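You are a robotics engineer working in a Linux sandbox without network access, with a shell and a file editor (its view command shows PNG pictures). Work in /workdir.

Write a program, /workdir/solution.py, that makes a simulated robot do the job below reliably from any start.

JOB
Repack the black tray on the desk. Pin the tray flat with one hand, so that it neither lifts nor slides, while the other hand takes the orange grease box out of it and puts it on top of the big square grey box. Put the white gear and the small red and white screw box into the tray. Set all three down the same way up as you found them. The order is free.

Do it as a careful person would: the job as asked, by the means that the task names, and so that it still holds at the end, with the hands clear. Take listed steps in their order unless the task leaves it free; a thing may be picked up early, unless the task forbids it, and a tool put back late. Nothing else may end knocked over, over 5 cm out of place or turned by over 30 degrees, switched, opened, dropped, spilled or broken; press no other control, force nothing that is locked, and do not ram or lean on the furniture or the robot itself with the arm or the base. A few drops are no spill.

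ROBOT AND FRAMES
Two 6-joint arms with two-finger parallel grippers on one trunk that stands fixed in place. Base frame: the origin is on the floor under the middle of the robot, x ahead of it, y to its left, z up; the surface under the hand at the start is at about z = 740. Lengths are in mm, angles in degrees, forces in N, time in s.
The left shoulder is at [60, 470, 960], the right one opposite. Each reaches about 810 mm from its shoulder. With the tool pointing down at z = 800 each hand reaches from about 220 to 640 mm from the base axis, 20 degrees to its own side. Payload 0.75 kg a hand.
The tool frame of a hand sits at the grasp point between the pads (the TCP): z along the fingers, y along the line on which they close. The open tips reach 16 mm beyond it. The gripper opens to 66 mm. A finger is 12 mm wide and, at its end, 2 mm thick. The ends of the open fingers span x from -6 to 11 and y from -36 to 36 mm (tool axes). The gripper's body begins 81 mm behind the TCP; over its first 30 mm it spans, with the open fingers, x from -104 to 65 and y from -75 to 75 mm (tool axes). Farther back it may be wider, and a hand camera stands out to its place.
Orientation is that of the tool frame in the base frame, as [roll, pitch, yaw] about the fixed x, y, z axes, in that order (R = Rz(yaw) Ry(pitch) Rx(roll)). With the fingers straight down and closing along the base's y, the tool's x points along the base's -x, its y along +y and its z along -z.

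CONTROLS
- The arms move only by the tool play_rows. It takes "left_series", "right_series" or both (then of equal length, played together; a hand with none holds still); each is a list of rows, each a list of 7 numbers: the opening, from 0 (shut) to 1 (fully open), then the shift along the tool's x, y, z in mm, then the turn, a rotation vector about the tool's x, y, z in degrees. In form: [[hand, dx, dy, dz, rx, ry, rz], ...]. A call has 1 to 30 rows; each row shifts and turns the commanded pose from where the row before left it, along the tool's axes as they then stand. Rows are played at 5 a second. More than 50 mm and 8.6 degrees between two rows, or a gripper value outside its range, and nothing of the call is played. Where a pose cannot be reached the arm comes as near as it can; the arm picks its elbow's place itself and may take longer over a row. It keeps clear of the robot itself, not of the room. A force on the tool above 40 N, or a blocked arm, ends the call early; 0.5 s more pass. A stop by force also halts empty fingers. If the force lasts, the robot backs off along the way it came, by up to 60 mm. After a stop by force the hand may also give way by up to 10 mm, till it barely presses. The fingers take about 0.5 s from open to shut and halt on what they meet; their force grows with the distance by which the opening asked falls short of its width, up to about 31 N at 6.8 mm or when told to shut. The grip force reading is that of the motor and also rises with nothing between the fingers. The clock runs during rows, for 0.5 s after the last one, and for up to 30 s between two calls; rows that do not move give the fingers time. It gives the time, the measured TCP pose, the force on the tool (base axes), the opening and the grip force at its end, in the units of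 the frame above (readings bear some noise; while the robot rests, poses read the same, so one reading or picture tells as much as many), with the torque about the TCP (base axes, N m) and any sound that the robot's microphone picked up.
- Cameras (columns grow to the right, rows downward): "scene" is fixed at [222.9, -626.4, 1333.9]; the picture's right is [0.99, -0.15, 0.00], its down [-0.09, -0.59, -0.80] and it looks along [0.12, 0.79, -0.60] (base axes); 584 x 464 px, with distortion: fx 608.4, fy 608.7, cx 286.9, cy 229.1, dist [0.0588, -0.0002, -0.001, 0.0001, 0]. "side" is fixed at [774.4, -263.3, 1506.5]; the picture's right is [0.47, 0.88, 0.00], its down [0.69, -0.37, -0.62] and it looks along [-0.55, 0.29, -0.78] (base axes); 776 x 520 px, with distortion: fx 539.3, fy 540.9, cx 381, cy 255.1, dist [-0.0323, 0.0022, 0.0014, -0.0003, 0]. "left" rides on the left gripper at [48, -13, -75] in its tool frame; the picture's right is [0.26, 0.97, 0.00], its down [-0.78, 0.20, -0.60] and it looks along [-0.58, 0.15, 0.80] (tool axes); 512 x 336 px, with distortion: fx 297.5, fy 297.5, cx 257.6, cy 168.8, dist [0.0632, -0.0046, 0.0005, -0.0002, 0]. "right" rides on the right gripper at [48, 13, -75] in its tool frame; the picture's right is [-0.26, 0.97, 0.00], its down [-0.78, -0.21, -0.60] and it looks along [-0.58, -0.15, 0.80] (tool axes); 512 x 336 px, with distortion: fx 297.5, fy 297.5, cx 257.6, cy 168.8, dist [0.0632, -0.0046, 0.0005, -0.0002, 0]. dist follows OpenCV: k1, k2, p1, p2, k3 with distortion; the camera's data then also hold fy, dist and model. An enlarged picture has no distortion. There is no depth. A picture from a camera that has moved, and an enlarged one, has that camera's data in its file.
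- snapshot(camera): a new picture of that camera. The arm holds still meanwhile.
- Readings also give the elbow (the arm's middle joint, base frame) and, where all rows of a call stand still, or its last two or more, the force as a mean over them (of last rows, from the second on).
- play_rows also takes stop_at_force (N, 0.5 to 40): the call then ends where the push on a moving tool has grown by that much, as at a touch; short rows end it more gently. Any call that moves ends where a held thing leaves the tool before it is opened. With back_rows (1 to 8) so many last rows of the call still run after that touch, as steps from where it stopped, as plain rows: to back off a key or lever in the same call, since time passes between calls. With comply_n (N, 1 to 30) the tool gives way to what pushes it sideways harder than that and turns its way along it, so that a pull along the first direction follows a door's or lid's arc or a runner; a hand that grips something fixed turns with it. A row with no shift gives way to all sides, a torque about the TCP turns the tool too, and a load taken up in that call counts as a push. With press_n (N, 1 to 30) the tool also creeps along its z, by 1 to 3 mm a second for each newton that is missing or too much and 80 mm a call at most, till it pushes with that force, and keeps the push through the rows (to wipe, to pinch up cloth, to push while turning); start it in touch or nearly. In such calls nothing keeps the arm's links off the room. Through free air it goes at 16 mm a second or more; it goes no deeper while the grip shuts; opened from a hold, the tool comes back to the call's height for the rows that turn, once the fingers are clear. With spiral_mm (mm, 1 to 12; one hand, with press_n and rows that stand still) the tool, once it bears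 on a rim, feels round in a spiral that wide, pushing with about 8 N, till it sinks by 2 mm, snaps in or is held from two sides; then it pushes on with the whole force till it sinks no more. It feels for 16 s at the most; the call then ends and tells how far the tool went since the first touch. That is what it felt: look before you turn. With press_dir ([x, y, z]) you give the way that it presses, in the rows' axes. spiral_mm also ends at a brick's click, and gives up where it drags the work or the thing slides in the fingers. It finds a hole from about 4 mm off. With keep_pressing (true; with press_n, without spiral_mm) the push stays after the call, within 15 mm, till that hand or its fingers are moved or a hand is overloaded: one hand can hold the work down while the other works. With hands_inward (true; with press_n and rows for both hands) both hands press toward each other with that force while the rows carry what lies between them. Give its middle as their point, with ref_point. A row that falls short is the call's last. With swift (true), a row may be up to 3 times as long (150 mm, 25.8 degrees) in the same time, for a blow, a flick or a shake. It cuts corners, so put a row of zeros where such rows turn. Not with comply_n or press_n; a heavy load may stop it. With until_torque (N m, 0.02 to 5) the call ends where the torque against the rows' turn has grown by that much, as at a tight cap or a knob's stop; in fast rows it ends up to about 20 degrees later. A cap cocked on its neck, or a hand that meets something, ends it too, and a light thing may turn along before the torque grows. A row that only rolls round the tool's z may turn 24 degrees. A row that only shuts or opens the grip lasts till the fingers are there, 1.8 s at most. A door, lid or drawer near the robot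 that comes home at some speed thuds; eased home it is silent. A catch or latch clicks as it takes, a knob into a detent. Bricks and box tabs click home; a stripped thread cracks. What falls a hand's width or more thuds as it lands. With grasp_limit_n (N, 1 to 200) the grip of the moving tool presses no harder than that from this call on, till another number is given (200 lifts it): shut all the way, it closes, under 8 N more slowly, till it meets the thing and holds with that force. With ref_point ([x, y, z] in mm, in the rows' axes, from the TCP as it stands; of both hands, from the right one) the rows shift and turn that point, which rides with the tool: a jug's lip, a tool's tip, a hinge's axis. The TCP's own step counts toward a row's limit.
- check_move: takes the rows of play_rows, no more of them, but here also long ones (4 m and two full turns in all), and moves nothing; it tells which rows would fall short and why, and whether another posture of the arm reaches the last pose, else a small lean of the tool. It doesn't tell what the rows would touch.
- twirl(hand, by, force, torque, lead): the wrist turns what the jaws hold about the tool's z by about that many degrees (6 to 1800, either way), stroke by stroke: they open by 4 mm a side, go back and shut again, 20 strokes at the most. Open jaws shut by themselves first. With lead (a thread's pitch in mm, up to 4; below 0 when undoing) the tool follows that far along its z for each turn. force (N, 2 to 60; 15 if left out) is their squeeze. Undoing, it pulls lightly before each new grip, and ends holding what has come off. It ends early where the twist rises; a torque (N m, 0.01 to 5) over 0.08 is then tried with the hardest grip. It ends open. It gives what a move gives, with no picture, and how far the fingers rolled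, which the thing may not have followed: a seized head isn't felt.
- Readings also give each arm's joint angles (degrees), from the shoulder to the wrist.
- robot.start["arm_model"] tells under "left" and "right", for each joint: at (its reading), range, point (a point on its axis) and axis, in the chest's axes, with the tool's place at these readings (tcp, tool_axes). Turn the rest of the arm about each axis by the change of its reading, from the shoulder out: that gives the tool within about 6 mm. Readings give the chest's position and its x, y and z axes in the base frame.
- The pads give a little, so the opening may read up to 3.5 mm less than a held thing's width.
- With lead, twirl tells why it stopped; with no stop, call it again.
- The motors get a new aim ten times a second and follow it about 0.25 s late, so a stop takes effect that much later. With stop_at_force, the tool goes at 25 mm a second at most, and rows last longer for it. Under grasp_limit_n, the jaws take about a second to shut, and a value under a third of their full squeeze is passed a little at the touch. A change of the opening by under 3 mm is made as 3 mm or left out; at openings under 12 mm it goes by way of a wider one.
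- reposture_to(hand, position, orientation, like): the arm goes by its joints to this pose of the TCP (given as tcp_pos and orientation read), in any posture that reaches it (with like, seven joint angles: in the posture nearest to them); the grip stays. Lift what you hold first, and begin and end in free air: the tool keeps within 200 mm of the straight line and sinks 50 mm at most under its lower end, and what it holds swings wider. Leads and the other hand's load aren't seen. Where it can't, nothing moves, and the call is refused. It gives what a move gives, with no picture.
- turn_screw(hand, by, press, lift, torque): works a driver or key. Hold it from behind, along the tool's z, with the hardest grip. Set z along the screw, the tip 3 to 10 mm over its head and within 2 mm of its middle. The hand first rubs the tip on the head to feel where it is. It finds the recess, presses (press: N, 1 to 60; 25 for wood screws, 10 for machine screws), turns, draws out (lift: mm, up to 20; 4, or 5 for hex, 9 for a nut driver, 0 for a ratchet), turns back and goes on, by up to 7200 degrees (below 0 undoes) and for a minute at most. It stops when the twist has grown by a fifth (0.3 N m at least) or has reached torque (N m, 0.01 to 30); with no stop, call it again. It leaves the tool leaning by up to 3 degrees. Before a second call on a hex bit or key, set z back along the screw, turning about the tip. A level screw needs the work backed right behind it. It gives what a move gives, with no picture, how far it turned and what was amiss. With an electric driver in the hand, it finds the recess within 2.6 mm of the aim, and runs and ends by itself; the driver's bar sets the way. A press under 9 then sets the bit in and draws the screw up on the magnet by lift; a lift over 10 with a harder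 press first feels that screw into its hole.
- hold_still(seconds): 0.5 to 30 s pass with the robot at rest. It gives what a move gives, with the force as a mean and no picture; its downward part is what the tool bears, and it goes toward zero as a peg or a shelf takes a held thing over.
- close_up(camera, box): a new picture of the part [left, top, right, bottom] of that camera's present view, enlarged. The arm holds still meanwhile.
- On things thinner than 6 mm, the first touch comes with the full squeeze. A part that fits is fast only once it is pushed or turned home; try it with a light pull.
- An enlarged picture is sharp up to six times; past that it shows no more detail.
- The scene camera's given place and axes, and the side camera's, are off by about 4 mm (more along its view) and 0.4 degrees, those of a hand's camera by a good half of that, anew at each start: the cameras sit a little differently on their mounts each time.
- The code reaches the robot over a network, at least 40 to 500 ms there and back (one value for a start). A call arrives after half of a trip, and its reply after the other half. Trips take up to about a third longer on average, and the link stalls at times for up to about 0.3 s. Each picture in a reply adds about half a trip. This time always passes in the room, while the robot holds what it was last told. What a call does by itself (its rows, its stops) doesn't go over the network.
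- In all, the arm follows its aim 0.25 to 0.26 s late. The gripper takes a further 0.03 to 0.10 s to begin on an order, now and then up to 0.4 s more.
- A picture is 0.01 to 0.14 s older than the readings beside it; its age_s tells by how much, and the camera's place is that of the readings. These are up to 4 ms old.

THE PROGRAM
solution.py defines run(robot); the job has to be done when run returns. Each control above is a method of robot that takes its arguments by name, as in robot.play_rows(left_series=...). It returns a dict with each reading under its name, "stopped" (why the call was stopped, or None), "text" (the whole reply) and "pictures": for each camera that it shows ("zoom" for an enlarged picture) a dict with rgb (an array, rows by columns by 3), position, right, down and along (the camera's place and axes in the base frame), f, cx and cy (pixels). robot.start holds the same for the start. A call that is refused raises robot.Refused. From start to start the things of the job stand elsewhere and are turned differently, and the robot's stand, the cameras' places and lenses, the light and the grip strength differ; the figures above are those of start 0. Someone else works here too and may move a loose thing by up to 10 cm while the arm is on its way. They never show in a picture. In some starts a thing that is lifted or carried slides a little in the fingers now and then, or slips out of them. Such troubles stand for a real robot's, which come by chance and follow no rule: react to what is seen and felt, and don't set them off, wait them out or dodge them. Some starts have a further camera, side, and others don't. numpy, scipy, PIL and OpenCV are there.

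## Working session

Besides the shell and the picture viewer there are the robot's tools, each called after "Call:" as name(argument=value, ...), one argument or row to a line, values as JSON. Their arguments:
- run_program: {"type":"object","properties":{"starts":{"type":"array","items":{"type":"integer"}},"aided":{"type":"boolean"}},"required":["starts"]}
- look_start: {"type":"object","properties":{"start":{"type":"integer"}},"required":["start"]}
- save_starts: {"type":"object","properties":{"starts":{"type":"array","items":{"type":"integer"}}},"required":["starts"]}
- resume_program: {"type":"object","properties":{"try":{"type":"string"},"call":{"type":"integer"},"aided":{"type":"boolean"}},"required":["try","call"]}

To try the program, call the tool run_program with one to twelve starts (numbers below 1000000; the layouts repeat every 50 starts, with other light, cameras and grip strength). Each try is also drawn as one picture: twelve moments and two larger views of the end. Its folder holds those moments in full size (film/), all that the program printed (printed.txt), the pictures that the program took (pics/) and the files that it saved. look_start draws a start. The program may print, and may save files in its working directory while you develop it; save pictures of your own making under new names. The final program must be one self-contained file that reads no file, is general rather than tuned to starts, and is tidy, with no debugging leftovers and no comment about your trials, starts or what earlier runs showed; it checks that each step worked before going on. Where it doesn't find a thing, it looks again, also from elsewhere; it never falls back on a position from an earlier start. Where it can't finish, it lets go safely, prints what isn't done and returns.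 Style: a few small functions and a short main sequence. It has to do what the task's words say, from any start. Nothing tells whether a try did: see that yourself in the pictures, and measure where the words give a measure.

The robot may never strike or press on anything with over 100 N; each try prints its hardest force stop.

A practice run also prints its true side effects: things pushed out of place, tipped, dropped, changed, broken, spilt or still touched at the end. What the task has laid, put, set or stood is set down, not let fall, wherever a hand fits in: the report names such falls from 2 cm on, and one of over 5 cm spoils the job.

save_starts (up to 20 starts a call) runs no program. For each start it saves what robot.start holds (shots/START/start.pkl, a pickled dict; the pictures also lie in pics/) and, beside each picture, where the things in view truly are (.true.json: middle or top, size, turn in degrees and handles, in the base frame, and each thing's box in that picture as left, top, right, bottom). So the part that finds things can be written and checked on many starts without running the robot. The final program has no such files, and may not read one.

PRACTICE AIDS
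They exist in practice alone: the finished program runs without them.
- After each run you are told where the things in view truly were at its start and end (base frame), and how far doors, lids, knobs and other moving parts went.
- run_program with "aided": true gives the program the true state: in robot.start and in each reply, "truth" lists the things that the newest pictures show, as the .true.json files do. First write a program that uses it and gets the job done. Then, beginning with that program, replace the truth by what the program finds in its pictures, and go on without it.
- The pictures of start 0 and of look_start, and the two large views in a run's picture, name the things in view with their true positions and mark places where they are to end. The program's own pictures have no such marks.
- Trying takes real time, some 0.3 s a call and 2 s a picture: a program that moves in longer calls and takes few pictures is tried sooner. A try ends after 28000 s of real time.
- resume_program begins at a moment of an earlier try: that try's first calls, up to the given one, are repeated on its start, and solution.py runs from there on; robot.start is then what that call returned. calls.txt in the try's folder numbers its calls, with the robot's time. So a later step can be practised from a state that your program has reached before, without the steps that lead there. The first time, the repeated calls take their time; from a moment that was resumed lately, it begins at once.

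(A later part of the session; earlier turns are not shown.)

Call:
run_program(
  starts=[329,226,335,322,236,238,240,241,242,244,248,249],
  aided=true,
)

```text
start 329: the program ran to its end; ended at 172 s after 94 calls; force stops 0; side effects: none; picture: runs/027_start329/film.png
truly, at the start (base frame, mm): tool tray middle [490.0, 167.0, 756.0], turned -90.0 degrees; grease box middle [480.0, 105.0, 761.0], turned -90.0 degrees; hotend box middle [285.0, 323.0, 760.0], turned -43.0 degrees; printed gear middle [377.0, -88.0, 753.0], turned -166.0 degrees; tool tray top [490.0, 167.0, 744.0], turned -90.0 degrees; screw box middle [281.0, -1.0, 755.0], turned 26.0 degrees; printer door middle [425.0, 460.0, 1046.0], turned to 0.0 degrees (shut 0.0, open 115.0); bodkin middle [450.0, 36.0, 747.0], turned 5.0 degrees; printer stop button middle [424.0, 455.0, 821.0], slid to -0.0 (shut 0.0, open 3.0); printer start button middle [424.0, 495.0, 821.0], slid to -0.0 (shut 0.0, open 3.0); ruler middle [530.0, -5.0, 745.0], turned -86.0 degrees; decanter middle [685.0, 126.0, 999.0], turned -75.0 degrees; build plate middle [594.0, 475.0, 916.0], turned -90.0 degrees; desk vise crank middle [610.0, -274.0, 933.0], turned to 0.0 degrees (shut 0.0, open 360.0); decanter stopper middle [685.0, 128.0, 1104.0], turned -75.0 degrees; printer heated bed middle [627.0, 475.0, 908.0], slid to -0.0 (shut 0.0, open 252.0)
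truly, at the end (base frame, mm): tool tray middle [489.0, 166.0, 756.0], turned -91.0 degrees; grease box middle [285.0, 326.0, 797.0], turned 2.0 degrees; hotend box middle [285.0, 323.0, 760.0], turned -43.0 degrees; printed gear middle [515.0, 120.0, 754.0], turned -154.0 degrees; tool tray top [489.0, 166.0, 744.0], turned -91.0 degrees; screw box middle [481.0, 202.0, 756.0], turned -91.0 degrees; printer door middle [425.0, 460.0, 1046.0], turned to 0.0 degrees (shut 0.0, open 115.0); plush cat middle [387.0, -511.0, 853.0], turned -90.0 degrees; bodkin middle [450.0, 36.0, 747.0], turned 5.0 degrees
truly, parts that move: printer door turns from 0 (shut) to 115 (open) degrees: 0 at the start, 0 to 0 on the way, 0 at the end; printer stop button slides from 0 (shut) to 3 (open) mm: -0 at the start, -0 to -0 on the way, -0 at the end; printer start button slides from 0 (shut) to 3 (open) mm: -0 at the start, -0 to -0 on the way, -0 at the end; desk vise crank turns from 0 (shut) to 360 (open) degrees: 0 at the start, 0 to 0 on the way, 0 at the end; printer heated bed slides from 0 (shut) to 252 (open) mm: -0 at the start, -0 to -0 on the way, -0 at the end; desk vise cam lever turns from 0 (shut) to 70 (open) degrees: -0 at the start, -0 to -0 on the way, -0 at the end; salt lamp button slides from 0 (shut) to 3 (open) mm: -0 at the start, -0 to -0 on the way, -0 at the end

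start 226: the program ran to its end; ended at 234 s after 125 calls; force stops 0; side effects: none; picture: runs/027_start226/film.png
truly, at the start (base frame, mm): tool tray middle [490.0, 117.0, 756.0], turned -90.0 degrees; grease box middle [480.0, 55.0, 761.0], turned -90.0 degrees; hotend box middle [281.0, 255.0, 760.0], turned 28.0 degrees; printed gear middle [259.0, -141.0, 753.0], turned -44.0 degrees; tool tray top [490.0, 117.0, 744.0], turned -90.0 degrees; screw box middle [276.0, -31.0, 755.0], turned -99.0 degrees; printer door middle [425.0, 410.0, 1046.0], turned to 0.0 degrees (shut 0.0, open 115.0); printer stop button middle [423.0, 405.0, 821.0], slid to -0.0 (shut 0.0, open 3.0); bodkin middle [450.0, -14.0, 747.0], turned 5.0 degrees; ruler middle [530.0, -55.0, 745.0], turned -86.0 degrees; printer heated bed middle [627.0, 425.0, 908.0], slid to -0.0 (shut 0.0, open 252.0); decanter middle [685.0, 76.0, 999.0], turned -75.0 degrees; desk vise crank middle [610.0, -324.0, 933.0], turned to 0.0 degrees (shut 0.0, open 360.0); whisky glass middle [649.0, 46.0, 799.0], turned -90.0 degrees; decanter stopper middle [685.0, 78.0, 1104.0], turned -75.0 degrees; whisky stand middle [685.0, 76.0, 822.0], turned -90.0 degrees
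truly, at the end (base frame, mm): tool tray middle [487.0, 111.0, 756.0], turned -90.0 degrees; grease box middle [282.0, 282.0, 797.0], turned -17.0 degrees; hotend box middle [282.0, 255.0, 760.0], turned 28.0 degrees; printed gear middle [493.0, 75.0, 754.0], turned -93.0 degrees; tool tray top [487.0, 111.0, 744.0], turned -90.0 degrees; screw box middle [481.0, 142.0, 756.0], turned 30.0 degrees; printer door middle [425.0, 410.0, 1046.0], turned to 0.0 degrees (shut 0.0, open 115.0); printer model dial middle [413.0, 510.0, 818.0], turned to -60.0 degrees (shut -60.0, open 60.0); printer power switch middle [419.0, 575.0, 819.0], turned to -18.0 degrees (shut -18.0, open 18.0); printer heated bed middle [627.0, 425.0, 908.0], slid to -0.0 (shut 0.0, open 252.0); plush cat middle [387.0, -561.0, 853.0], turned -90.0 degrees
truly, parts that move: printer door turns from 0 (shut) to 115 (open) degrees: 0 at the start, 0 to 0 on the way, 0 at the end; printer stop button slides from 0 (shut) to 3 (open) mm: -0 at the start, -0 to -0 on the way, -0 at the end; printer heated bed slides from 0 (shut) to 252 (open) mm: -0 at the start, -0 to -0 on the way, -0 at the end; desk vise crank turns from 0 (shut) to 360 (open) degrees: 0 at the start, 0 to 0 on the way, 0 at the end; salt lamp button slides from 0 (shut) to 3 (open) mm: -0 at the start, -0 to -0 on the way, -0 at the end; printer model dial turns from -60 (shut) to 60 (open) degrees: -60 at the start, -60 to -60 on the way, -60 at the end; printer power switch turns from -18 (shut) to 18 (open) degrees: -18 at the start, -18 to -18 on the way, -18 at the end; desk vise cam lever turns from 0 (shut) to 70 (open) degrees: -0 at the start, -0 to -0 on the way, -0 at the end

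start 335: the program ran to its end; ended at 284 s after 144 calls; force stops 0; side effects: none; picture: runs/027_start335/film.png
truly, at the start (base frame, mm): tool tray middle [490.0, 117.0, 756.0], turned -90.0 degrees; grease box middle [480.0, 55.0, 761.0], turned -90.0 degrees; hotend box middle [291.0, 223.0, 760.0], turned 177.0 degrees; printed gear middle [380.0, -137.0, 753.0], turned 32.0 degrees; tool tray top [490.0, 117.0, 744.0], turned -90.0 degrees; screw box middle [263.0, -143.0, 755.0], turned -2.0 degrees; printer door middle [425.0, 410.0, 1046.0], turned to 0.0 degrees (shut 0.0, open 115.0); bodkin middle [450.0, -14.0, 747.0], turned 5.0 degrees; printer stop button middle [424.0, 405.0, 821.0], slid to -0.0 (shut 0.0, open 3.0); decanter middle [685.0, 76.0, 999.0], turned -75.0 degrees; printer start button middle [424.0, 445.0, 821.0], slid to -0.0 (shut 0.0, open 3.0); ruler middle [530.0, -55.0, 745.0], turned -86.0 degrees; whisky glass middle [649.0, 46.0, 799.0], turned -90.0 degrees; whisky stand middle [685.0, 76.0, 822.0], turned -90.0 degrees; build plate middle [594.0, 425.0, 916.0], turned -90.0 degrees; decanter stopper middle [685.0, 78.0, 1104.0], turned -75.0 degrees
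truly, at the end (base frame, mm): tool tray middle [491.0, 119.0, 756.0], turned -90.0 degrees; grease box middle [291.0, 220.0, 797.0], turned -48.0 degrees; hotend box middle [291.0, 223.0, 760.0], turned 177.0 degrees; printed gear middle [499.0, 71.0, 754.0], turned 56.0 degrees; tool tray top [491.0, 119.0, 744.0], turned -90.0 degrees; screw box middle [484.0, 142.0, 756.0], turned 30.0 degrees; printer door middle [425.0, 410.0, 1046.0], turned to 0.0 degrees (shut 0.0, open 115.0); printer stop button middle [424.0, 405.0, 821.0], slid to -0.0 (shut 0.0, open 3.0); printer start button middle [424.0, 445.0, 821.0], slid to -0.0 (shut 0.0, open 3.0); printer model dial middle [413.0, 510.0, 818.0], turned to -60.0 degrees (shut -60.0, open 60.0); printer power switch middle [419.0, 575.0, 819.0], turned to -18.0 degrees (shut -18.0, open 18.0); build plate middle [594.0, 425.0, 916.0], turned -90.0 degrees; printer heated bed middle [627.0, 425.0, 908.0], slid to -0.0 (shut 0.0, open 252.0); plush cat middle [387.0, -561.0, 853.0], turned -90.0 degrees
truly, parts that move: printer door turns from 0 (shut) to 115 (open) degrees: 0 at the start, 0 to 0 on the way, 0 at the end; printer stop button slides from 0 (shut) to 3 (open) mm: -0 at the start, -0 to -0 on the way, -0 at the end; printer start button slides from 0 (shut) to 3 (open) mm: -0 at the start, -0 to -0 on the way, -0 at the end; printer model dial turns from -60 (shut) to 60 (open) degrees: -60 at the start, -60 to -60 on the way, -60 at the end; desk vise crank turns from 0 (shut) to 360 (open) degrees: 0 at the start, 0 to 0 on the way, 0 at the end; printer power switch turns from -18 (shut) to 18 (open) degrees: -18 at the start, -18 to -18 on the way, -18 at the end; printer heated bed slides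 from 0 (shut) to 252 (open) mm: -0 at the start, -0 to -0 on the way, -0 at the end; salt lamp button slides from 0 (shut) to 3 (open) mm: -0 at the start, -0 to -0 on the way, -0 at the end

start 322: the program ran to its end; ended at 435 s after 159 calls; force stops 0; side effects: none; picture: runs/027_start322/film.png
truly, at the start (base frame, mm): tool tray middle [490.0, 117.0, 756.0], turned -90.0 degrees; grease box middle [480.0, 55.0, 761.0], turned -90.0 degrees; hotend box middle [294.0, 274.0, 760.0], turned -173.0 degrees; printed gear middle [277.0, -146.0, 753.0], turned -98.0 degrees; tool tray top [490.0, 117.0, 744.0], turned -90.0 degrees; screw box middle [273.0, -58.0, 755.0], turned -56.0 degrees; bodkin middle [450.0, -14.0, 747.0], turned 5.0 degrees; ruler middle [530.0, -55.0, 745.0], turned -86.0 degrees; printer door middle [425.0, 410.0, 1046.0], turned to 0.0 degrees (shut 0.0, open 115.0); printer stop button middle [424.0, 405.0, 821.0], slid to -0.0 (shut 0.0, open 3.0); desk vise crank middle [610.0, -324.0, 933.0], turned to 0.0 degrees (shut 0.0, open 360.0); printer start button middle [424.0, 445.0, 821.0], slid to -0.0 (shut 0.0, open 3.0); whisky glass middle [649.0, 46.0, 799.0], turned -90.0 degrees; desk vise cam lever middle [626.0, -357.0, 904.0], turned to -0.0 degrees (shut 0.0, open 70.0); decanter middle [685.0, 76.0, 999.0], turned -75.0 degrees; whisky stand middle [685.0, 76.0, 822.0], turned -90.0 degrees
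truly, at the end (base frame, mm): tool tray middle [491.0, 117.0, 756.0], turned -90.0 degrees; grease box middle [295.0, 270.0, 797.0], turned -38.0 degrees; hotend box middle [295.0, 274.0, 760.0], turned -173.0 degrees; printed gear middle [263.0, -228.0, 753.0], turned -100.0 degrees; tool tray top [491.0, 117.0, 744.0], turned -90.0 degrees; screw box middle [482.0, 137.0, 756.0], turned 30.0 degrees; printer door middle [425.0, 410.0, 1046.0], turned to 0.0 degrees (shut 0.0, open 115.0); printer stop button middle [424.0, 405.0, 821.0], slid to -0.0 (shut 0.0, open 3.0); printer start button middle [424.0, 445.0, 821.0], slid to -0.0 (shut 0.0, open 3.0); build plate middle [594.0, 425.0, 916.0], turned -90.0 degrees; printer heated bed middle [627.0, 425.0, 908.0], slid to -0.0 (shut 0.0, open 252.0); plush cat middle [387.0, -561.0, 853.0], turned -90.0 degrees
truly, parts that move: printer door turns from 0 (shut) to 115 (open) degrees: 0 at the start, 0 to 0 on the way, 0 at the end; printer stop button slides from 0 (shut) to 3 (open) mm: -0 at the start, -0 to -0 on the way, -0 at the end; desk vise crank turns from 0 (shut) to 360 (open) degrees: 0 at the start, 0 to 0 on the way, 0 at the end; printer start button slides from 0 (shut) to 3 (open) mm: -0 at the start, -0 to -0 on the way, -0 at the end; desk vise cam lever turns from 0 (shut) to 70 (open) degrees: -0 at the start, -0 to -0 on the way, -0 at the end; printer heated bed slides from 0 (shut) to 252 (open) mm: -0 at the start, -0 to -0 on the way, -0 at the end; salt lamp button slides from 0 (shut) to 3 (open) mm: -0 at the start, -0 to -0 on the way, -0 at the end; printer model dial turns from -60 (shut) to 60 (open) degrees: -60 at the start, -60 to -60 on the way, -60 at the end
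the gear is not under the right hand
no way to move the gear
no way to move the gear
no way to move the gear
no way to move the gear
no way to move the gear
no way to move the gear
no way to move the gear
no way to move the gear
no way to move the gear
no way to move the gear
no way to move the gear
no way to move the gear
no way to move the gear
no way to move the gear
no way to move the gear
not done: the gear has not been put with the tray

start 236: the program ran to its end; ended at 222 s after 121 calls; force stops 0; side effects: none; picture: runs/027_start236/film.png
truly, at the start (base frame, mm): tool tray middle [540.0, 117.0, 756.0], turned -90.0 degrees; grease box middle [530.0, 55.0, 761.0], turned -90.0 degrees; hotend box middle [325.0, 104.0, 760.0], turned 61.0 degrees; printed gear middle [338.0, -146.0, 753.0], turned 179.0 degrees; tool tray top [540.0, 117.0, 744.0], turned -90.0 degrees; screw box middle [335.0, -45.0, 755.0], turned 169.0 degrees; printer door middle [475.0, 410.0, 1046.0], turned to 0.0 degrees (shut 0.0, open 115.0); bodkin middle [500.0, -14.0, 747.0], turned 5.0 degrees; ruler middle [580.0, -55.0, 745.0], turned -86.0 degrees; printer stop button middle [473.0, 405.0, 821.0], slid to -0.0 (shut 0.0, open 3.0); desk vise crank middle [660.0, -324.0, 933.0], turned to 0.0 degrees (shut 0.0, open 360.0); printer start button middle [473.0, 445.0, 821.0], slid to -0.0 (shut 0.0, open 3.0); build plate middle [644.0, 425.0, 916.0], turned -90.0 degrees; printer model dial middle [463.0, 510.0, 818.0], turned to -60.0 degrees (shut -60.0, open 60.0); plush cat middle [437.0, -561.0, 853.0], turned -90.0 degrees; decanter stopper middle [735.0, 78.0, 1104.0], turned -75.0 degrees
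truly, at the end (base frame, mm): tool tray middle [545.0, 115.0, 756.0], turned -88.0 degrees; grease box middle [321.0, 103.0, 797.0], turned -74.0 degrees; hotend box middle [326.0, 104.0, 760.0], turned 61.0 degrees; printed gear middle [552.0, 68.0, 754.0], turned -155.0 degrees; tool tray top [545.0, 115.0, 744.0], turned -88.0 degrees; screw box middle [535.0, 138.0, 756.0], turned -153.0 degrees; printer door middle [475.0, 410.0, 1046.0], turned to 0.0 degrees (shut 0.0, open 115.0); printer stop button middle [473.0, 405.0, 821.0], slid to -0.0 (shut 0.0, open 3.0); printer start button middle [473.0, 445.0, 821.0], slid to -0.0 (shut 0.0, open 3.0); printer model dial middle [463.0, 510.0, 818.0], turned to -60.0 degrees (shut -60.0, open 60.0); printer power switch middle [469.0, 575.0, 819.0], turned to -18.0 degrees (shut -18.0, open 18.0); build plate middle [644.0, 425.0, 916.0], turned -90.0 degrees
truly, parts that move: printer door turns from 0 (shut) to 115 (open) degrees: 0 at the start, 0 to 0 on the way, 0 at the end; printer stop button slides from 0 (shut) to 3 (open) mm: -0 at the start, -0 to -0 on the way, -0 at the end; desk vise crank turns from 0 (shut) to 360 (open) degrees: 0 at the start, 0 to 0.1 on the way, 0.1 at the end; printer start button slides from 0 (shut) to 3 (open) mm: -0 at the start, -0 to -0 on the way, -0 at the end; printer model dial turns from -60 (shut) to 60 (open) degrees: -60 at the start, -60 to -60 on the way, -60 at the end; printer power switch turns from -18 (shut) to 18 (open) degrees: -18 at the start, -18 to -18 on the way, -18 at the end; salt lamp button slides from 0 (shut) to 3 (open) mm: -0 at the start, -0 to -0 on the way, -0 at the end; printer heated bed slides from 0 (shut) to 252 (open) mm: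 -0 at the start, -0 to -0 on the way, -0 at the end

start 238: the program ran to its end; ended at 210 s after 99 calls; force stops 0; side effects: none; picture: runs/027_start238/film.png
truly, at the start (base frame, mm): tool tray middle [490.0, 167.0, 756.0], turned -90.0 degrees; grease box middle [480.0, 105.0, 761.0], turned -90.0 degrees; hotend box middle [319.0, 131.0, 760.0], turned -89.0 degrees; printed gear middle [438.0, -68.0, 753.0], turned 40.0 degrees; tool tray top [490.0, 167.0, 744.0], turned -90.0 degrees; screw box middle [263.0, -22.0, 755.0], turned -68.0 degrees; printer door middle [425.0, 460.0, 1046.0], turned to 0.0 degrees (shut 0.0, open 115.0); bodkin middle [450.0, 36.0, 747.0], turned 5.0 degrees; printer stop button middle [423.0, 455.0, 821.0], slid to -0.0 (shut 0.0, open 3.0); ruler middle [530.0, -5.0, 745.0], turned -86.0 degrees; desk vise crank middle [610.0, -274.0, 933.0], turned to 0.0 degrees (shut 0.0, open 360.0); printer start button middle [423.0, 495.0, 821.0], slid to -0.0 (shut 0.0, open 3.0); decanter middle [685.0, 126.0, 999.0], turned -75.0 degrees; decanter stopper middle [685.0, 128.0, 1104.0], turned -75.0 degrees; build plate middle [594.0, 475.0, 916.0], turned -90.0 degrees; desk vise cam lever middle [626.0, -306.0, 904.0], turned to -0.0 degrees (shut 0.0, open 70.0)
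truly, at the end (base frame, mm): tool tray middle [490.0, 164.0, 756.0], turned -90.0 degrees; grease box middle [319.0, 130.0, 797.0], turned -45.0 degrees; hotend box middle [319.0, 131.0, 760.0], turned -89.0 degrees; printed gear middle [527.0, 116.0, 754.0], turned 41.0 degrees; tool tray top [490.0, 164.0, 744.0], turned -90.0 degrees; screw box middle [482.0, 200.0, 756.0], turned -91.0 degrees; printer door middle [425.0, 460.0, 1046.0], turned to 0.0 degrees (shut 0.0, open 115.0); plush cat middle [387.0, -511.0, 853.0], turned -90.0 degrees; bodkin middle [450.0, 36.0, 747.0], turned 5.0 degrees
truly, parts that move: printer door turns from 0 (shut) to 115 (open) degrees: 0 at the start, 0 to 0 on the way, 0 at the end; printer stop button slides from 0 (shut) to 3 (open) mm: -0 at the start, -0 to -0 on the way, -0 at the end; desk vise crank turns from 0 (shut) to 360 (open) degrees: 0 at the start, 0 to 0 on the way, 0 at the end; printer start button slides from 0 (shut) to 3 (open) mm: -0 at the start, -0 to -0 on the way, -0 at the end; desk vise cam lever turns from 0 (shut) to 70 (open) degrees: -0 at the start, -0 to -0 on the way, -0 at the end; printer heated bed slides from 0 (shut) to 252 (open) mm: -0 at the start, -0 to -0 on the way, -0 at the end; salt lamp button slides from 0 (shut) to 3 (open) mm: -0 at the start, -0 to -0 on the way, -0 at the end

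start 240: the program ran to its end; ended at 246 s after 124 calls; force stops 0; side effects: none; picture: runs/027_start240/film.png
truly, at the start (base frame, mm): tool tray middle [540.0, 117.0, 756.0], turned -90.0 degrees; grease box middle [530.0, 55.0, 761.0], turned -90.0 degrees; hotend box middle [354.0, 269.0, 760.0], turned -67.0 degrees; printed gear middle [427.0, -145.0, 753.0], turned -76.0 degrees; tool tray top [540.0, 117.0, 744.0], turned -90.0 degrees; screw box middle [300.0, -92.0, 755.0], turned 101.0 degrees; printer door middle [475.0, 410.0, 1046.0], turned to 0.0 degrees (shut 0.0, open 115.0); bodkin middle [500.0, -14.0, 747.0], turned 5.0 degrees; desk vise crank middle [660.0, -324.0, 933.0], turned to 0.0 degrees (shut 0.0, open 360.0); ruler middle [580.0, -55.0, 745.0], turned -86.0 degrees; desk vise cam lever middle [676.0, -357.0, 904.0], turned to -0.0 degrees (shut 0.0, open 70.0); printer model dial middle [463.0, 510.0, 818.0], turned to -60.0 degrees (shut -60.0, open 60.0); build plate middle [644.0, 425.0, 916.0], turned -90.0 degrees; plush cat middle [437.0, -561.0, 853.0], turned -90.0 degrees; printer heated bed middle [677.0, 425.0, 908.0], slid to -0.0 (shut 0.0, open 252.0); decanter middle [735.0, 76.0, 999.0], turned -75.0 degrees
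truly, at the end (base frame, mm): tool tray middle [542.0, 116.0, 756.0], turned -90.0 degrees; grease box middle [353.0, 267.0, 797.0], turned -22.0 degrees; hotend box middle [355.0, 269.0, 760.0], turned -67.0 degrees; printed gear middle [542.0, 71.0, 754.0], turned -94.0 degrees; tool tray top [542.0, 116.0, 744.0], turned -90.0 degrees; screw box middle [534.0, 152.0, 756.0], turned -150.0 degrees; printer door middle [475.0, 410.0, 1046.0], turned to 0.0 degrees (shut 0.0, open 115.0); printer stop button middle [474.0, 405.0, 821.0], slid to -0.0 (shut 0.0, open 3.0)
truly, parts that move: printer door turns from 0 (shut) to 115 (open) degrees: 0 at the start, 0 to 0 on the way, 0 at the end; desk vise crank turns from 0 (shut) to 360 (open) degrees: 0 at the start, 0 to 0 on the way, 0 at the end; desk vise cam lever turns from 0 (shut) to 70 (open) degrees: -0 at the start, -0 to -0 on the way, -0 at the end; printer model dial turns from -60 (shut) to 60 (open) degrees: -60 at the start, -60 to -60 on the way, -60 at the end; printer heated bed slides from 0 (shut) to 252 (open) mm: -0 at the start, -0 to -0 on the way, -0 at the end; printer power switch turns from -18 (shut) to 18 (open) degrees: -18 at the start, -18 to -18 on the way, -18 at the end; printer stop button slides from 0 (shut) to 3 (open) mm: -0 at the start, -0 to -0 on the way, -0 at the end; salt lamp button slides from 0 (shut) to 3 (open) mm: -0 at the start, -0 to -0 on the way, -0 at the end

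start 241: the program ran to its end; ended at 254 s after 148 calls; force stops 0; side effects: none; picture: runs/027_start241/film.png
truly, at the start (base frame, mm): tool tray middle [540.0, 117.0, 756.0], turned -90.0 degrees; grease box middle [530.0, 55.0, 761.0], turned -90.0 degrees; hotend box middle [363.0, 265.0, 760.0], turned -23.0 degrees; printed gear middle [420.0, -142.0, 753.0], turned -156.0 degrees; tool tray top [540.0, 117.0, 744.0], turned -90.0 degrees; screw box middle [360.0, -50.0, 755.0], turned -96.0 degrees; bodkin middle [500.0, -14.0, 747.0], turned 5.0 degrees; ruler middle [580.0, -55.0, 745.0], turned -86.0 degrees; printer door middle [475.0, 410.0, 1046.0], turned to 0.0 degrees (shut 0.0, open 115.0); desk vise crank middle [660.0, -324.0, 933.0], turned to 0.0 degrees (shut 0.0, open 360.0); printer stop button middle [473.0, 405.0, 821.0], slid to -0.0 (shut 0.0, open 3.0); printer start button middle [473.0, 445.0, 821.0], slid to -0.0 (shut 0.0, open 3.0); whisky glass middle [699.0, 46.0, 799.0], turned -90.0 degrees; decanter middle [735.0, 76.0, 999.0], turned -75.0 degrees; plush cat middle [437.0, -561.0, 853.0], turned -90.0 degrees; desk vise middle [667.0, -365.0, 845.0], turned 10.0 degrees
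truly, at the end (base frame, mm): tool tray middle [541.0, 118.0, 756.0], turned -90.0 degrees; grease box middle [367.0, 264.0, 797.0], turned -158.0 degrees; hotend box middle [365.0, 263.0, 760.0], turned -23.0 degrees; printed gear middle [545.0, 71.0, 754.0], turned -154.0 degrees; tool tray top [541.0, 118.0, 744.0], turned -90.0 degrees; screw box middle [533.0, 154.0, 756.0], turned 30.0 degrees; printer door middle [475.0, 410.0, 1046.0], turned to 0.0 degrees (shut 0.0, open 115.0); printer stop button middle [473.0, 405.0, 821.0], slid to -0.0 (shut 0.0, open 3.0); printer start button middle [473.0, 445.0, 821.0], slid to -0.0 (shut 0.0, open 3.0); build plate middle [644.0, 425.0, 916.0], turned -90.0 degrees
truly, parts that move: printer door turns from 0 (shut) to 115 (open) degrees: 0 at the start, 0 to 0 on the way, 0 at the end; desk vise crank turns from 0 (shut) to 360 (open) degrees: 0 at the start, 0 to 0 on the way, 0 at the end; printer stop button slides from 0 (shut) to 3 (open) mm: -0 at the start, -0 to -0 on the way, -0 at the end; printer start button slides from 0 (shut) to 3 (open) mm: -0 at the start, -0 to -0 on the way, -0 at the end; printer heated bed slides from 0 (shut) to 252 (open) mm: -0 at the start, -0 to -0 on the way, -0 at the end; salt lamp button slides from 0 (shut) to 3 (open) mm: -0 at the start, -0 to -0 on the way, -0 at the end
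stopped in row 8 (left hand): the held thing left the tool; the commanded pose is now the measured one

start 242: the program ran to its end; ended at 244 s after 136 calls; force stops 0; side effects: none; picture: runs/027_start242/film.png
truly, at the start (base frame, mm): tool tray middle [490.0, 117.0, 756.0], turned -90.0 degrees; grease box middle [480.0, 55.0, 761.0], turned -90.0 degrees; hotend box middle [311.0, 90.0, 760.0], turned -180.0 degrees; printed gear middle [345.0, -157.0, 753.0], turned 147.0 degrees; tool tray top [490.0, 117.0, 744.0], turned -90.0 degrees; screw box middle [303.0, -52.0, 755.0], turned -97.0 degrees; printer door middle [425.0, 410.0, 1046.0], turned to 0.0 degrees (shut 0.0, open 115.0); printer stop button middle [423.0, 405.0, 821.0], slid to -0.0 (shut 0.0, open 3.0); bodkin middle [450.0, -14.0, 747.0], turned 5.0 degrees; printer start button middle [423.0, 445.0, 821.0], slid to -0.0 (shut 0.0, open 3.0); build plate middle [594.0, 425.0, 916.0], turned -90.0 degrees; decanter middle [685.0, 76.0, 999.0], turned -75.0 degrees; ruler middle [530.0, -55.0, 745.0], turned -86.0 degrees; decanter stopper middle [685.0, 78.0, 1104.0], turned -75.0 degrees; printer heated bed middle [627.0, 425.0, 908.0], slid to -0.0 (shut 0.0, open 252.0); desk vise crank middle [610.0, -324.0, 933.0], turned to 0.0 degrees (shut 0.0, open 360.0)
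truly, at the end (base frame, mm): tool tray middle [491.0, 116.0, 756.0], turned -90.0 degrees; grease box middle [311.0, 89.0, 797.0], turned -91.0 degrees; hotend box middle [312.0, 89.0, 760.0], turned 180.0 degrees; printed gear middle [495.0, 71.0, 754.0], turned 177.0 degrees; tool tray top [491.0, 116.0, 744.0], turned -90.0 degrees; screw box middle [484.0, 142.0, 756.0], turned 31.0 degrees; printer door middle [425.0, 410.0, 1046.0], turned to 0.0 degrees (shut 0.0, open 115.0); printer model dial middle [413.0, 510.0, 818.0], turned to -60.0 degrees (shut -60.0, open 60.0); printer power switch middle [419.0, 575.0, 819.0], turned to -18.0 degrees (shut -18.0, open 18.0); feeder fourth feed button middle [508.0, 290.0, 1331.0], slid to -0.0 (shut 0.0, open 3.0); feeder third feed button middle [508.0, 330.0, 1331.0], slid to -0.0 (shut 0.0, open 3.0); feeder second feed button middle [508.0, 370.0, 1331.0], slid to -0.0 (shut 0.0, open 3.0); feeder first feed button middle [508.0, 410.0, 1331.0], slid to -0.0 (shut 0.0, open 3.0); printer heated bed middle [627.0, 425.0, 908.0], slid to -0.0 (shut 0.0, open 252.0); plush cat middle [387.0, -561.0, 853.0], turned -90.0 degrees
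truly, parts that move: printer door turns from 0 (shut) to 115 (open) degrees: 0 at the start, 0 to 0 on the way, 0 at the end; printer stop button slides from 0 (shut) to 3 (open) mm: -0 at the start, -0 to -0 on the way, -0 at the end; printer start button slides from 0 (shut) to 3 (open) mm: -0 at the start, -0 to -0 on the way, -0 at the end; printer heated bed slides from 0 (shut) to 252 (open) mm: -0 at the start, -0 to -0 on the way, -0 at the end; desk vise crank turns from 0 (shut) to 360 (open) degrees: 0 at the start, 0 to 0 on the way, 0 at the end; printer model dial turns from -60 (shut) to 60 (open) degrees: -60 at the start, -60 to -60 on the way, -60 at the end; desk vise cam lever turns from 0 (shut) to 70 (open) degrees: -0 at the start, -0 to -0 on the way, -0 at the end; feeder fourth feed button slides from 0 (shut) to 3 (open) mm: -0 at the start, -0 to -0 on the way, -0 at the end

start 244: the program ran to its end; ended at 172 s after 97 calls; force stops 0; side effects: none; picture: runs/027_start244/film.png
truly, at the start (base frame, mm): tool tray middle [478.0, 125.0, 756.0], turned -87.0 degrees; grease box middle [471.0, 62.0, 761.0], turned -87.0 degrees; hotend box middle [297.0, 180.0, 760.0], turned 72.0 degrees; printed gear middle [394.0, -116.0, 753.0], turned 180.0 degrees; tool tray top [478.0, 125.0, 744.0], turned -87.0 degrees; screw box middle [267.0, -25.0, 755.0], turned -146.0 degrees; printer door middle [425.0, 410.0, 1046.0], turned to 0.0 degrees (shut 0.0, open 115.0); bodkin middle [450.0, -14.0, 747.0], turned 5.0 degrees; printer stop button middle [424.0, 405.0, 821.0], slid to -0.0 (shut 0.0, open 3.0); desk vise crank middle [610.0, -324.0, 933.0], turned to 0.0 degrees (shut 0.0, open 360.0); ruler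 middle [530.0, -55.0, 745.0], turned -86.0 degrees; printer start button middle [424.0, 445.0, 821.0], slid to -0.0 (shut 0.0, open 3.0); desk vise middle [617.0, -365.0, 845.0], turned 10.0 degrees; decanter middle [685.0, 76.0, 999.0], turned -75.0 degrees; build plate middle [594.0, 425.0, 916.0], turned -90.0 degrees; plush cat middle [387.0, -561.0, 853.0], turned -90.0 degrees
truly, at the end (base frame, mm): tool tray middle [476.0, 122.0, 756.0], turned -88.0 degrees; grease box middle [294.0, 179.0, 797.0], turned -108.0 degrees; hotend box middle [298.0, 180.0, 760.0], turned 72.0 degrees; printed gear middle [514.0, 77.0, 754.0], turned -166.0 degrees; tool tray top [476.0, 122.0, 744.0], turned -88.0 degrees; screw box middle [465.0, 156.0, 756.0], turned 93.0 degrees; printer door middle [425.0, 410.0, 1046.0], turned to 0.0 degrees (shut 0.0, open 115.0); printer stop button middle [424.0, 405.0, 821.0], slid to -0.0 (shut 0.0, open 3.0); printer start button middle [424.0, 445.0, 821.0], slid to -0.0 (shut 0.0, open 3.0); build plate middle [594.0, 425.0, 916.0], turned -90.0 degrees; printer heated bed middle [627.0, 425.0, 908.0], slid to -0.0 (shut 0.0, open 252.0); plush cat middle [387.0, -561.0, 853.0], turned -90.0 degrees
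truly, parts that move: printer door turns from 0 (shut) to 115 (open) degrees: 0 at the start, 0 to 0 on the way, 0 at the end; printer stop button slides from 0 (shut) to 3 (open) mm: -0 at the start, -0 to -0 on the way, -0 at the end; desk vise crank turns from 0 (shut) to 360 (open) degrees: 0 at the start, 0 to 0 on the way, 0 at the end; printer start button slides from 0 (shut) to 3 (open) mm: -0 at the start, -0 to -0 on the way, -0 at the end; printer heated bed slides from 0 (shut) to 252 (open) mm: -0 at the start, -0 to -0 on the way, -0 at the end; salt lamp button slides from 0 (shut) to 3 (open) mm: -0 at the start, -0 to -0 on the way, -0 at the end; printer model dial turns from -60 (shut) to 60 (open) degrees: -60 at the start, -60 to -60 on the way, -60 at the end; desk vise cam lever turns from 0 (shut) to 70 (open) degrees: -0 at the start, -0 to -0 on the way, -0 at the end

start 248: the program ran to its end; ended at 337 s after 164 calls; force stops 0; side effects: none; picture: runs/027_start248/film.png
truly, at the start (base frame, mm): tool tray middle [490.0, 117.0, 756.0], turned -90.0 degrees; grease box middle [480.0, 55.0, 761.0], turned -90.0 degrees; hotend box middle [306.0, 121.0, 760.0], turned -137.0 degrees; printed gear middle [309.0, -137.0, 753.0], turned 110.0 degrees; tool tray top [490.0, 117.0, 744.0], turned -90.0 degrees; screw box middle [337.0, -46.0, 755.0], turned 123.0 degrees; printer door middle [425.0, 410.0, 1046.0], turned to 0.0 degrees (shut 0.0, open 115.0); bodkin middle [450.0, -14.0, 747.0], turned 5.0 degrees; ruler middle [530.0, -55.0, 745.0], turned -86.0 degrees; desk vise crank middle [610.0, -324.0, 933.0], turned to 0.0 degrees (shut 0.0, open 360.0); printer start button middle [424.0, 445.0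, 821.0], slid to -0.0 (shut 0.0, open 3.0); decanter stopper middle [685.0, 78.0, 1104.0], turned -75.0 degrees; decanter middle [685.0, 76.0, 999.0], turned -75.0 degrees; desk vise cam lever middle [626.0, -357.0, 904.0], turned to -0.0 degrees (shut 0.0, open 70.0); build plate middle [594.0, 425.0, 916.0], turned -90.0 degrees; whisky glass middle [649.0, 46.0, 799.0], turned -90.0 degrees
truly, at the end (base frame, mm): tool tray middle [491.0, 117.0, 756.0], turned -90.0 degrees; grease box middle [310.0, 120.0, 797.0], turned -92.0 degrees; hotend box middle [307.0, 118.0, 760.0], turned -137.0 degrees; printed gear middle [505.0, 70.0, 754.0], turned 146.0 degrees; tool tray top [491.0, 117.0, 744.0], turned -90.0 degrees; screw box middle [496.0, 140.0, 756.0], turned -151.0 degrees; printer door middle [425.0, 410.0, 1046.0], turned to 0.0 degrees (shut 0.0, open 115.0); printer stop button middle [424.0, 405.0, 821.0], slid to -0.0 (shut 0.0, open 3.0); printer model dial middle [413.0, 510.0, 818.0], turned to -60.0 degrees (shut -60.0, open 60.0); printer power switch middle [419.0, 575.0, 819.0], turned to -18.0 degrees (shut -18.0, open 18.0); printer heated bed middle [627.0, 425.0, 908.0], slid to -0.0 (shut 0.0, open 252.0); plush cat middle [387.0, -561.0, 853.0], turned -90.0 degrees
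truly, parts that move: printer door turns from 0 (shut) to 115 (open) degrees: 0 at the start, 0 to 0 on the way, 0 at the end; desk vise crank turns from 0 (shut) to 360 (open) degrees: 0 at the start, 0 to 0 on the way, 0 at the end; printer start button slides from 0 (shut) to 3 (open) mm: -0 at the start, -0 to -0 on the way, -0 at the end; desk vise cam lever turns from 0 (shut) to 70 (open) degrees: -0 at the start, -0 to -0 on the way, -0 at the end; printer model dial turns from -60 (shut) to 60 (open) degrees: -60 at the start, -60 to -60 on the way, -60 at the end; printer heated bed slides from 0 (shut) to 252 (open) mm: -0 at the start, -0 to -0 on the way, -0 at the end; salt lamp button slides from 0 (shut) to 3 (open) mm: -0 at the start, -0 to -0 on the way, -0 at the end; printer stop button slides from 0 (shut) to 3 (open) mm: -0 at the start, -0 to -0 on the way, -0 at the end
the grease box is not under the left hand
stopped in row 7 (left hand): the held thing left the tool; the commanded pose is now the measured one

start 249: the program ran to its end; ended at 189 s after 95 calls; force stops 0; side effects: none; picture: runs/027_start249/film.png
truly, at the start (base frame, mm): tool tray middle [490.0, 117.0, 756.0], turned -90.0 degrees; grease box middle [480.0, 55.0, 761.0], turned -90.0 degrees; hotend box middle [313.0, 179.0, 760.0], turned 98.0 degrees; printed gear middle [376.0, -121.0, 753.0], turned -14.0 degrees; tool tray top [490.0, 117.0, 744.0], turned -90.0 degrees; screw box middle [253.0, -44.0, 755.0], turned 89.0 degrees; printer door middle [425.0, 410.0, 1046.0], turned to 0.0 degrees (shut 0.0, open 115.0); printer stop button middle [424.0, 405.0, 821.0], slid to -0.0 (shut 0.0, open 3.0); printer start button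 middle [424.0, 445.0, 821.0], slid to -0.0 (shut 0.0, open 3.0); bodkin middle [450.0, -14.0, 747.0], turned 5.0 degrees; build plate middle [594.0, 425.0, 916.0], turned -90.0 degrees; decanter middle [685.0, 76.0, 999.0], turned -75.0 degrees; printer heated bed middle [627.0, 425.0, 908.0], slid to -0.0 (shut 0.0, open 252.0); ruler middle [530.0, -55.0, 745.0], turned -86.0 degrees; desk vise crank middle [610.0, -324.0, 933.0], turned to 0.0 degrees (shut 0.0, open 360.0); decanter stopper middle [685.0, 78.0, 1104.0], turned -75.0 degrees
truly, at the end (base frame, mm): tool tray middle [489.0, 113.0, 756.0], turned -91.0 degrees; grease box middle [312.0, 177.0, 797.0], turned -36.0 degrees; hotend box middle [313.0, 179.0, 760.0], turned 98.0 degrees; printed gear middle [530.0, 64.0, 754.0], turned 10.0 degrees; tool tray top [489.0, 113.0, 744.0], turned -91.0 degrees; screw box middle [483.0, 137.0, 756.0], turned -151.0 degrees; printer door middle [425.0, 410.0, 1046.0], turned to 0.0 degrees (shut 0.0, open 115.0); printer stop button middle [424.0, 405.0, 821.0], slid to -0.0 (shut 0.0, open 3.0); printer start button middle [424.0, 445.0, 821.0], slid to -0.0 (shut 0.0, open 3.0); printer model dial middle [413.0, 510.0, 818.0], turned to -60.0 degrees (shut -60.0, open 60.0); printer power switch middle [419.0, 575.0, 819.0], turned to -18.0 degrees (shut -18.0, open 18.0); plush cat middle [387.0, -561.0, 853.0], turned -90.0 degrees
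truly, parts that move: printer door turns from 0 (shut) to 115 (open) degrees: 0 at the start, 0 to 0 on the way, 0 at the end; printer stop button slides from 0 (shut) to 3 (open) mm: -0 at the start, -0 to -0 on the way, -0 at the end; printer start button slides from 0 (shut) to 3 (open) mm: -0 at the start, -0 to -0 on the way, -0 at the end; printer heated bed slides from 0 (shut) to 252 (open) mm: -0 at the start, -0 to -0 on the way, -0 at the end; desk vise crank turns from 0 (shut) to 360 (open) degrees: 0 at the start, 0 to 0 on the way, 0 at the end; desk vise cam lever turns from 0 (shut) to 70 (open) degrees: -0 at the start, -0 to -0 on the way, -0 at the end; salt lamp button slides from 0 (shut) to 3 (open) mm: -0 at the start, -0 to -0 on the way, -0 at the end; printer model dial turns from -60 (shut) to 60 (open) degrees: -60 at the start, -60 to -60 on the way, -60 at the end
```

```bash
cd /workdir/dev; python summ.py 027 | grep start | cut -c1-170; grep -n -A14 "the gear is not under" ../runs/027_start322/log.txt | cut -c1-200; grep "see#.*right gear" ../runs/027_start322/log.txt | cut -c1-100 | head; ls ../runs/027_start322/film; cat room.py | head -40
```

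```text
027_start226 ['125', '233'] h0/0 dz7 p1/0 t1/0 s2/0 u2/0 | NO 7:le-scre 8:ri-grea 18:le-grey
027_start236 ['121', '217'] h0/0 dz-6 p6/2 t6/2 s6/2 u7/2 | NO 5:sc-tray 35:sc-scre 36:sc-scre 39:sc-tray 40:sc-tray 41:sc-tray
027_start238 ['99', '210'] h0/0 dz7 p0/0 t1/0 s1/1 u2/1 | NO 28:sc-grey 29:sc-grey 33:sc-tray 34:sc-tray 35:sc-tray 37:si-tray 38:si-tray 39:si-tray
027_start240 ['124', '246'] h0/0 dz7 p1/0 t1/0 s1/0 u1/0 | NO 33:sc-grey 34:sc-grey 40:si-grey 41:si-grey
027_start241 ['148', '254'] h0/0 dz0 p1/0 t1/0 s1/0 u1/0 | NO 2:sc-scre 24:sc-scre 25:sc-scre 30:si-scre 31:si-scre 34:le-scre 35:le-scre 37:sc-scre 38:sc-scre 39:le-grey
027_start242 ['136', '244'] h0/0 dz-6 p1/0 t1/0 s1/0 u1/0 | NO 4:sc-gear 6:si-gear 7:sc-gear 8:si-gear 12:le-gear 13:sc-gear 16:le-gear 17:sc-gear 31:le-grey
027_start244 ['97', '168'] h0/0 dz5 p2/-1 t2/-1 s2/-1 u2/-1 | NO 2:sc-scre 4:sc-gear 5:sc-tray 20:le-grey 36:sc-tray 37:sc-tray 38:sc-tray
027_start248 ['164', '332'] h0/0 dz2 p1/0 h0/0 dz2 p0/0 t0/0 s0/0 u0/0 | NO 13:le-grea 19:sc-tray 20:sc-tray 21:sc-tray 41:sc-tray 42:sc-tray 63:sc-tray 64:sc-tray 65:sc-
027_start249 ['95', '188'] h0/0 dz-0 p1/0 t1/0 s1/0 u1/0 | NO 4:sc-gear
027_start322 ['159', '429'] h0/0 dz9 p1/0 t1/0 s1/0 u1/0 | NO 5:sc-tray 24:ri-gear 27:sc-scre 28:sc-scre 31:sc-gear 32:sc-gear 33:sc-tray 34:sc-tray 35:sc-tray 43:sc-scre
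027_start329 ['94', '172'] h0/0 dz11 p2/0 t2/0 s2/0 u1/0 | NO 16:le-grey
027_start335 ['144', '284'] h0/0 dz3 p1/0 t2/0 s2/0 u2/0 | NO 
94: 79   158 PRINT the gear is not under the right hand
95- 80   160 grip l 66.0 -> 65.9 force 0.0
96- 80   160 grip l 66.0 -> 65.9 force 0.0
97- 80   160 grip r 66.0 -> 65.9 force 0.0
98- 81   163   move r [275 -147 860 56 0 -7] off [2.1 -1.1 2.6 0.1 -0.2 -0.1] F [-0 1 -8] w 65.9  e101
99- 82   166   move r [140 -240 1020 60 0 0] off [-2.0 -0.4 0.5 -0.1 -0.3 1.2] F [6 13 3] w 65.9  e119
100- 82   166 grip r 66.0 -> 65.9 force 0.1
101- 83   166 see#25 scene grey box 0 OK (0.00 0 0.97 1 0.13) at [293 271 740 186] err [-2.3 -2.7 0.0 -0.5]
102- 83   166 see#26 scene screw box 0 NO (0.00 0 0.62 1 0.43) (0.00 1 0.62 0 0.43) 
103- 83   166 see#27 scene screw box 110 NO (0.52 0 0.61 1 0.43) (0.52 1 0.55 0 0.50) (0.46 0 0.50 1 0.43) (0.46 1 0.55 0 0.49) (0.41 0 0.53 1 0.43) (0.41 1 0.57 0 0.27) (0.36 0 0.53 1 0.43) (0.36 1 0
104- 83   166 see#28 scene screw box 330 NO (0.57 0 0.61 1 0.43) (0.57 1 0.65 0 1.00) (0.51 0 0.53 1 0.43) (0.51 1 0.63 0 0.46) (0.47 0 0.53 1 0.43) (0.47 1 0.55 0 0.49) (0.47 0 0.53 1 0.43) (0.47 1 0
105- 83   166 see#29 scene grease box 0 OK (0.00 0 0.98 1 0.10) at [294 267 780 -38] err [-1.5 -2.6 -0.3 0.2]
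106- 83   166 see#30 scene gear 0 NO (0.00 0 0.06 0 0.30) (0.00 1 0.18 0 1.00) 
107- 83   166 see#31 scene gear 110 NO  
108- 83   166 see#32 scene gear 330 NO (0.74 0 0.06 0 0.30) (0.74 1 0.76 0 1.00) (0.56 0 0.06 0 0.30) (0.56 1 0.07 0 1.00) (0.42 0 0.06 0 0.30) (0.42 1 0.39 0 0.09) (0.42 0 0.06 0 0.30) (0.42 1 0.34 0
 77   155 see#22 right gear 130 OK (0.86 0 0.60 4 0.08) (0.86 1 0.85 7 0.07) (0.86 2 1.00 6 0.07) at
 79   158 see#23 right gear 0 NO (0.00 0 0.02 0 0.25) (0.00 1 0.02 0 0.25) (0.00 2 0.02 0 0.25) (0.0
 79   158 see#24 right gear 30 NO  
00_0s.png
01_23s.png
02_63s.png
03_89s.png
04_114s.png
05_166s.png
06_201s.png
07_253s.png
08_287s.png
09_323s.png
10_411s.png
11_435s.png
from lib import *
ims=[]
for s,cn in[(34,'scene'),(7,'scene'),(13,'side'),(47,'side'),(38,'side'),(33,'side')]:
    c=load(s)['pictures'][cn]; k=1.25 if cn=='scene' else 580/520
    im=cv2.resize(c['rgb'][:,:,::-1],None,fx=k,fy=k)
    o=off(s)
    box(im,c,np.array([470,245,740])+o,np.array([850,575,1300])+o,(0,255,0),k)
    box(im,c,np.array([450,225,740])+o,np.array([870,595,780])+o,(0,255,255),k)
    box(im,c,np.array([637,-20,740])+o,np.array([833,172,903])+o,(255,255,0),k)
    im=cv2.copyMakeBorder(im,0,0,0,max(0,730-im.shape[1]),0)[:580,:730]
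    ims.append(im)
cv2.imwrite('v.png',np.vstack([np.hstack(ims[:3]),np.hstack(ims[3:])]))
```

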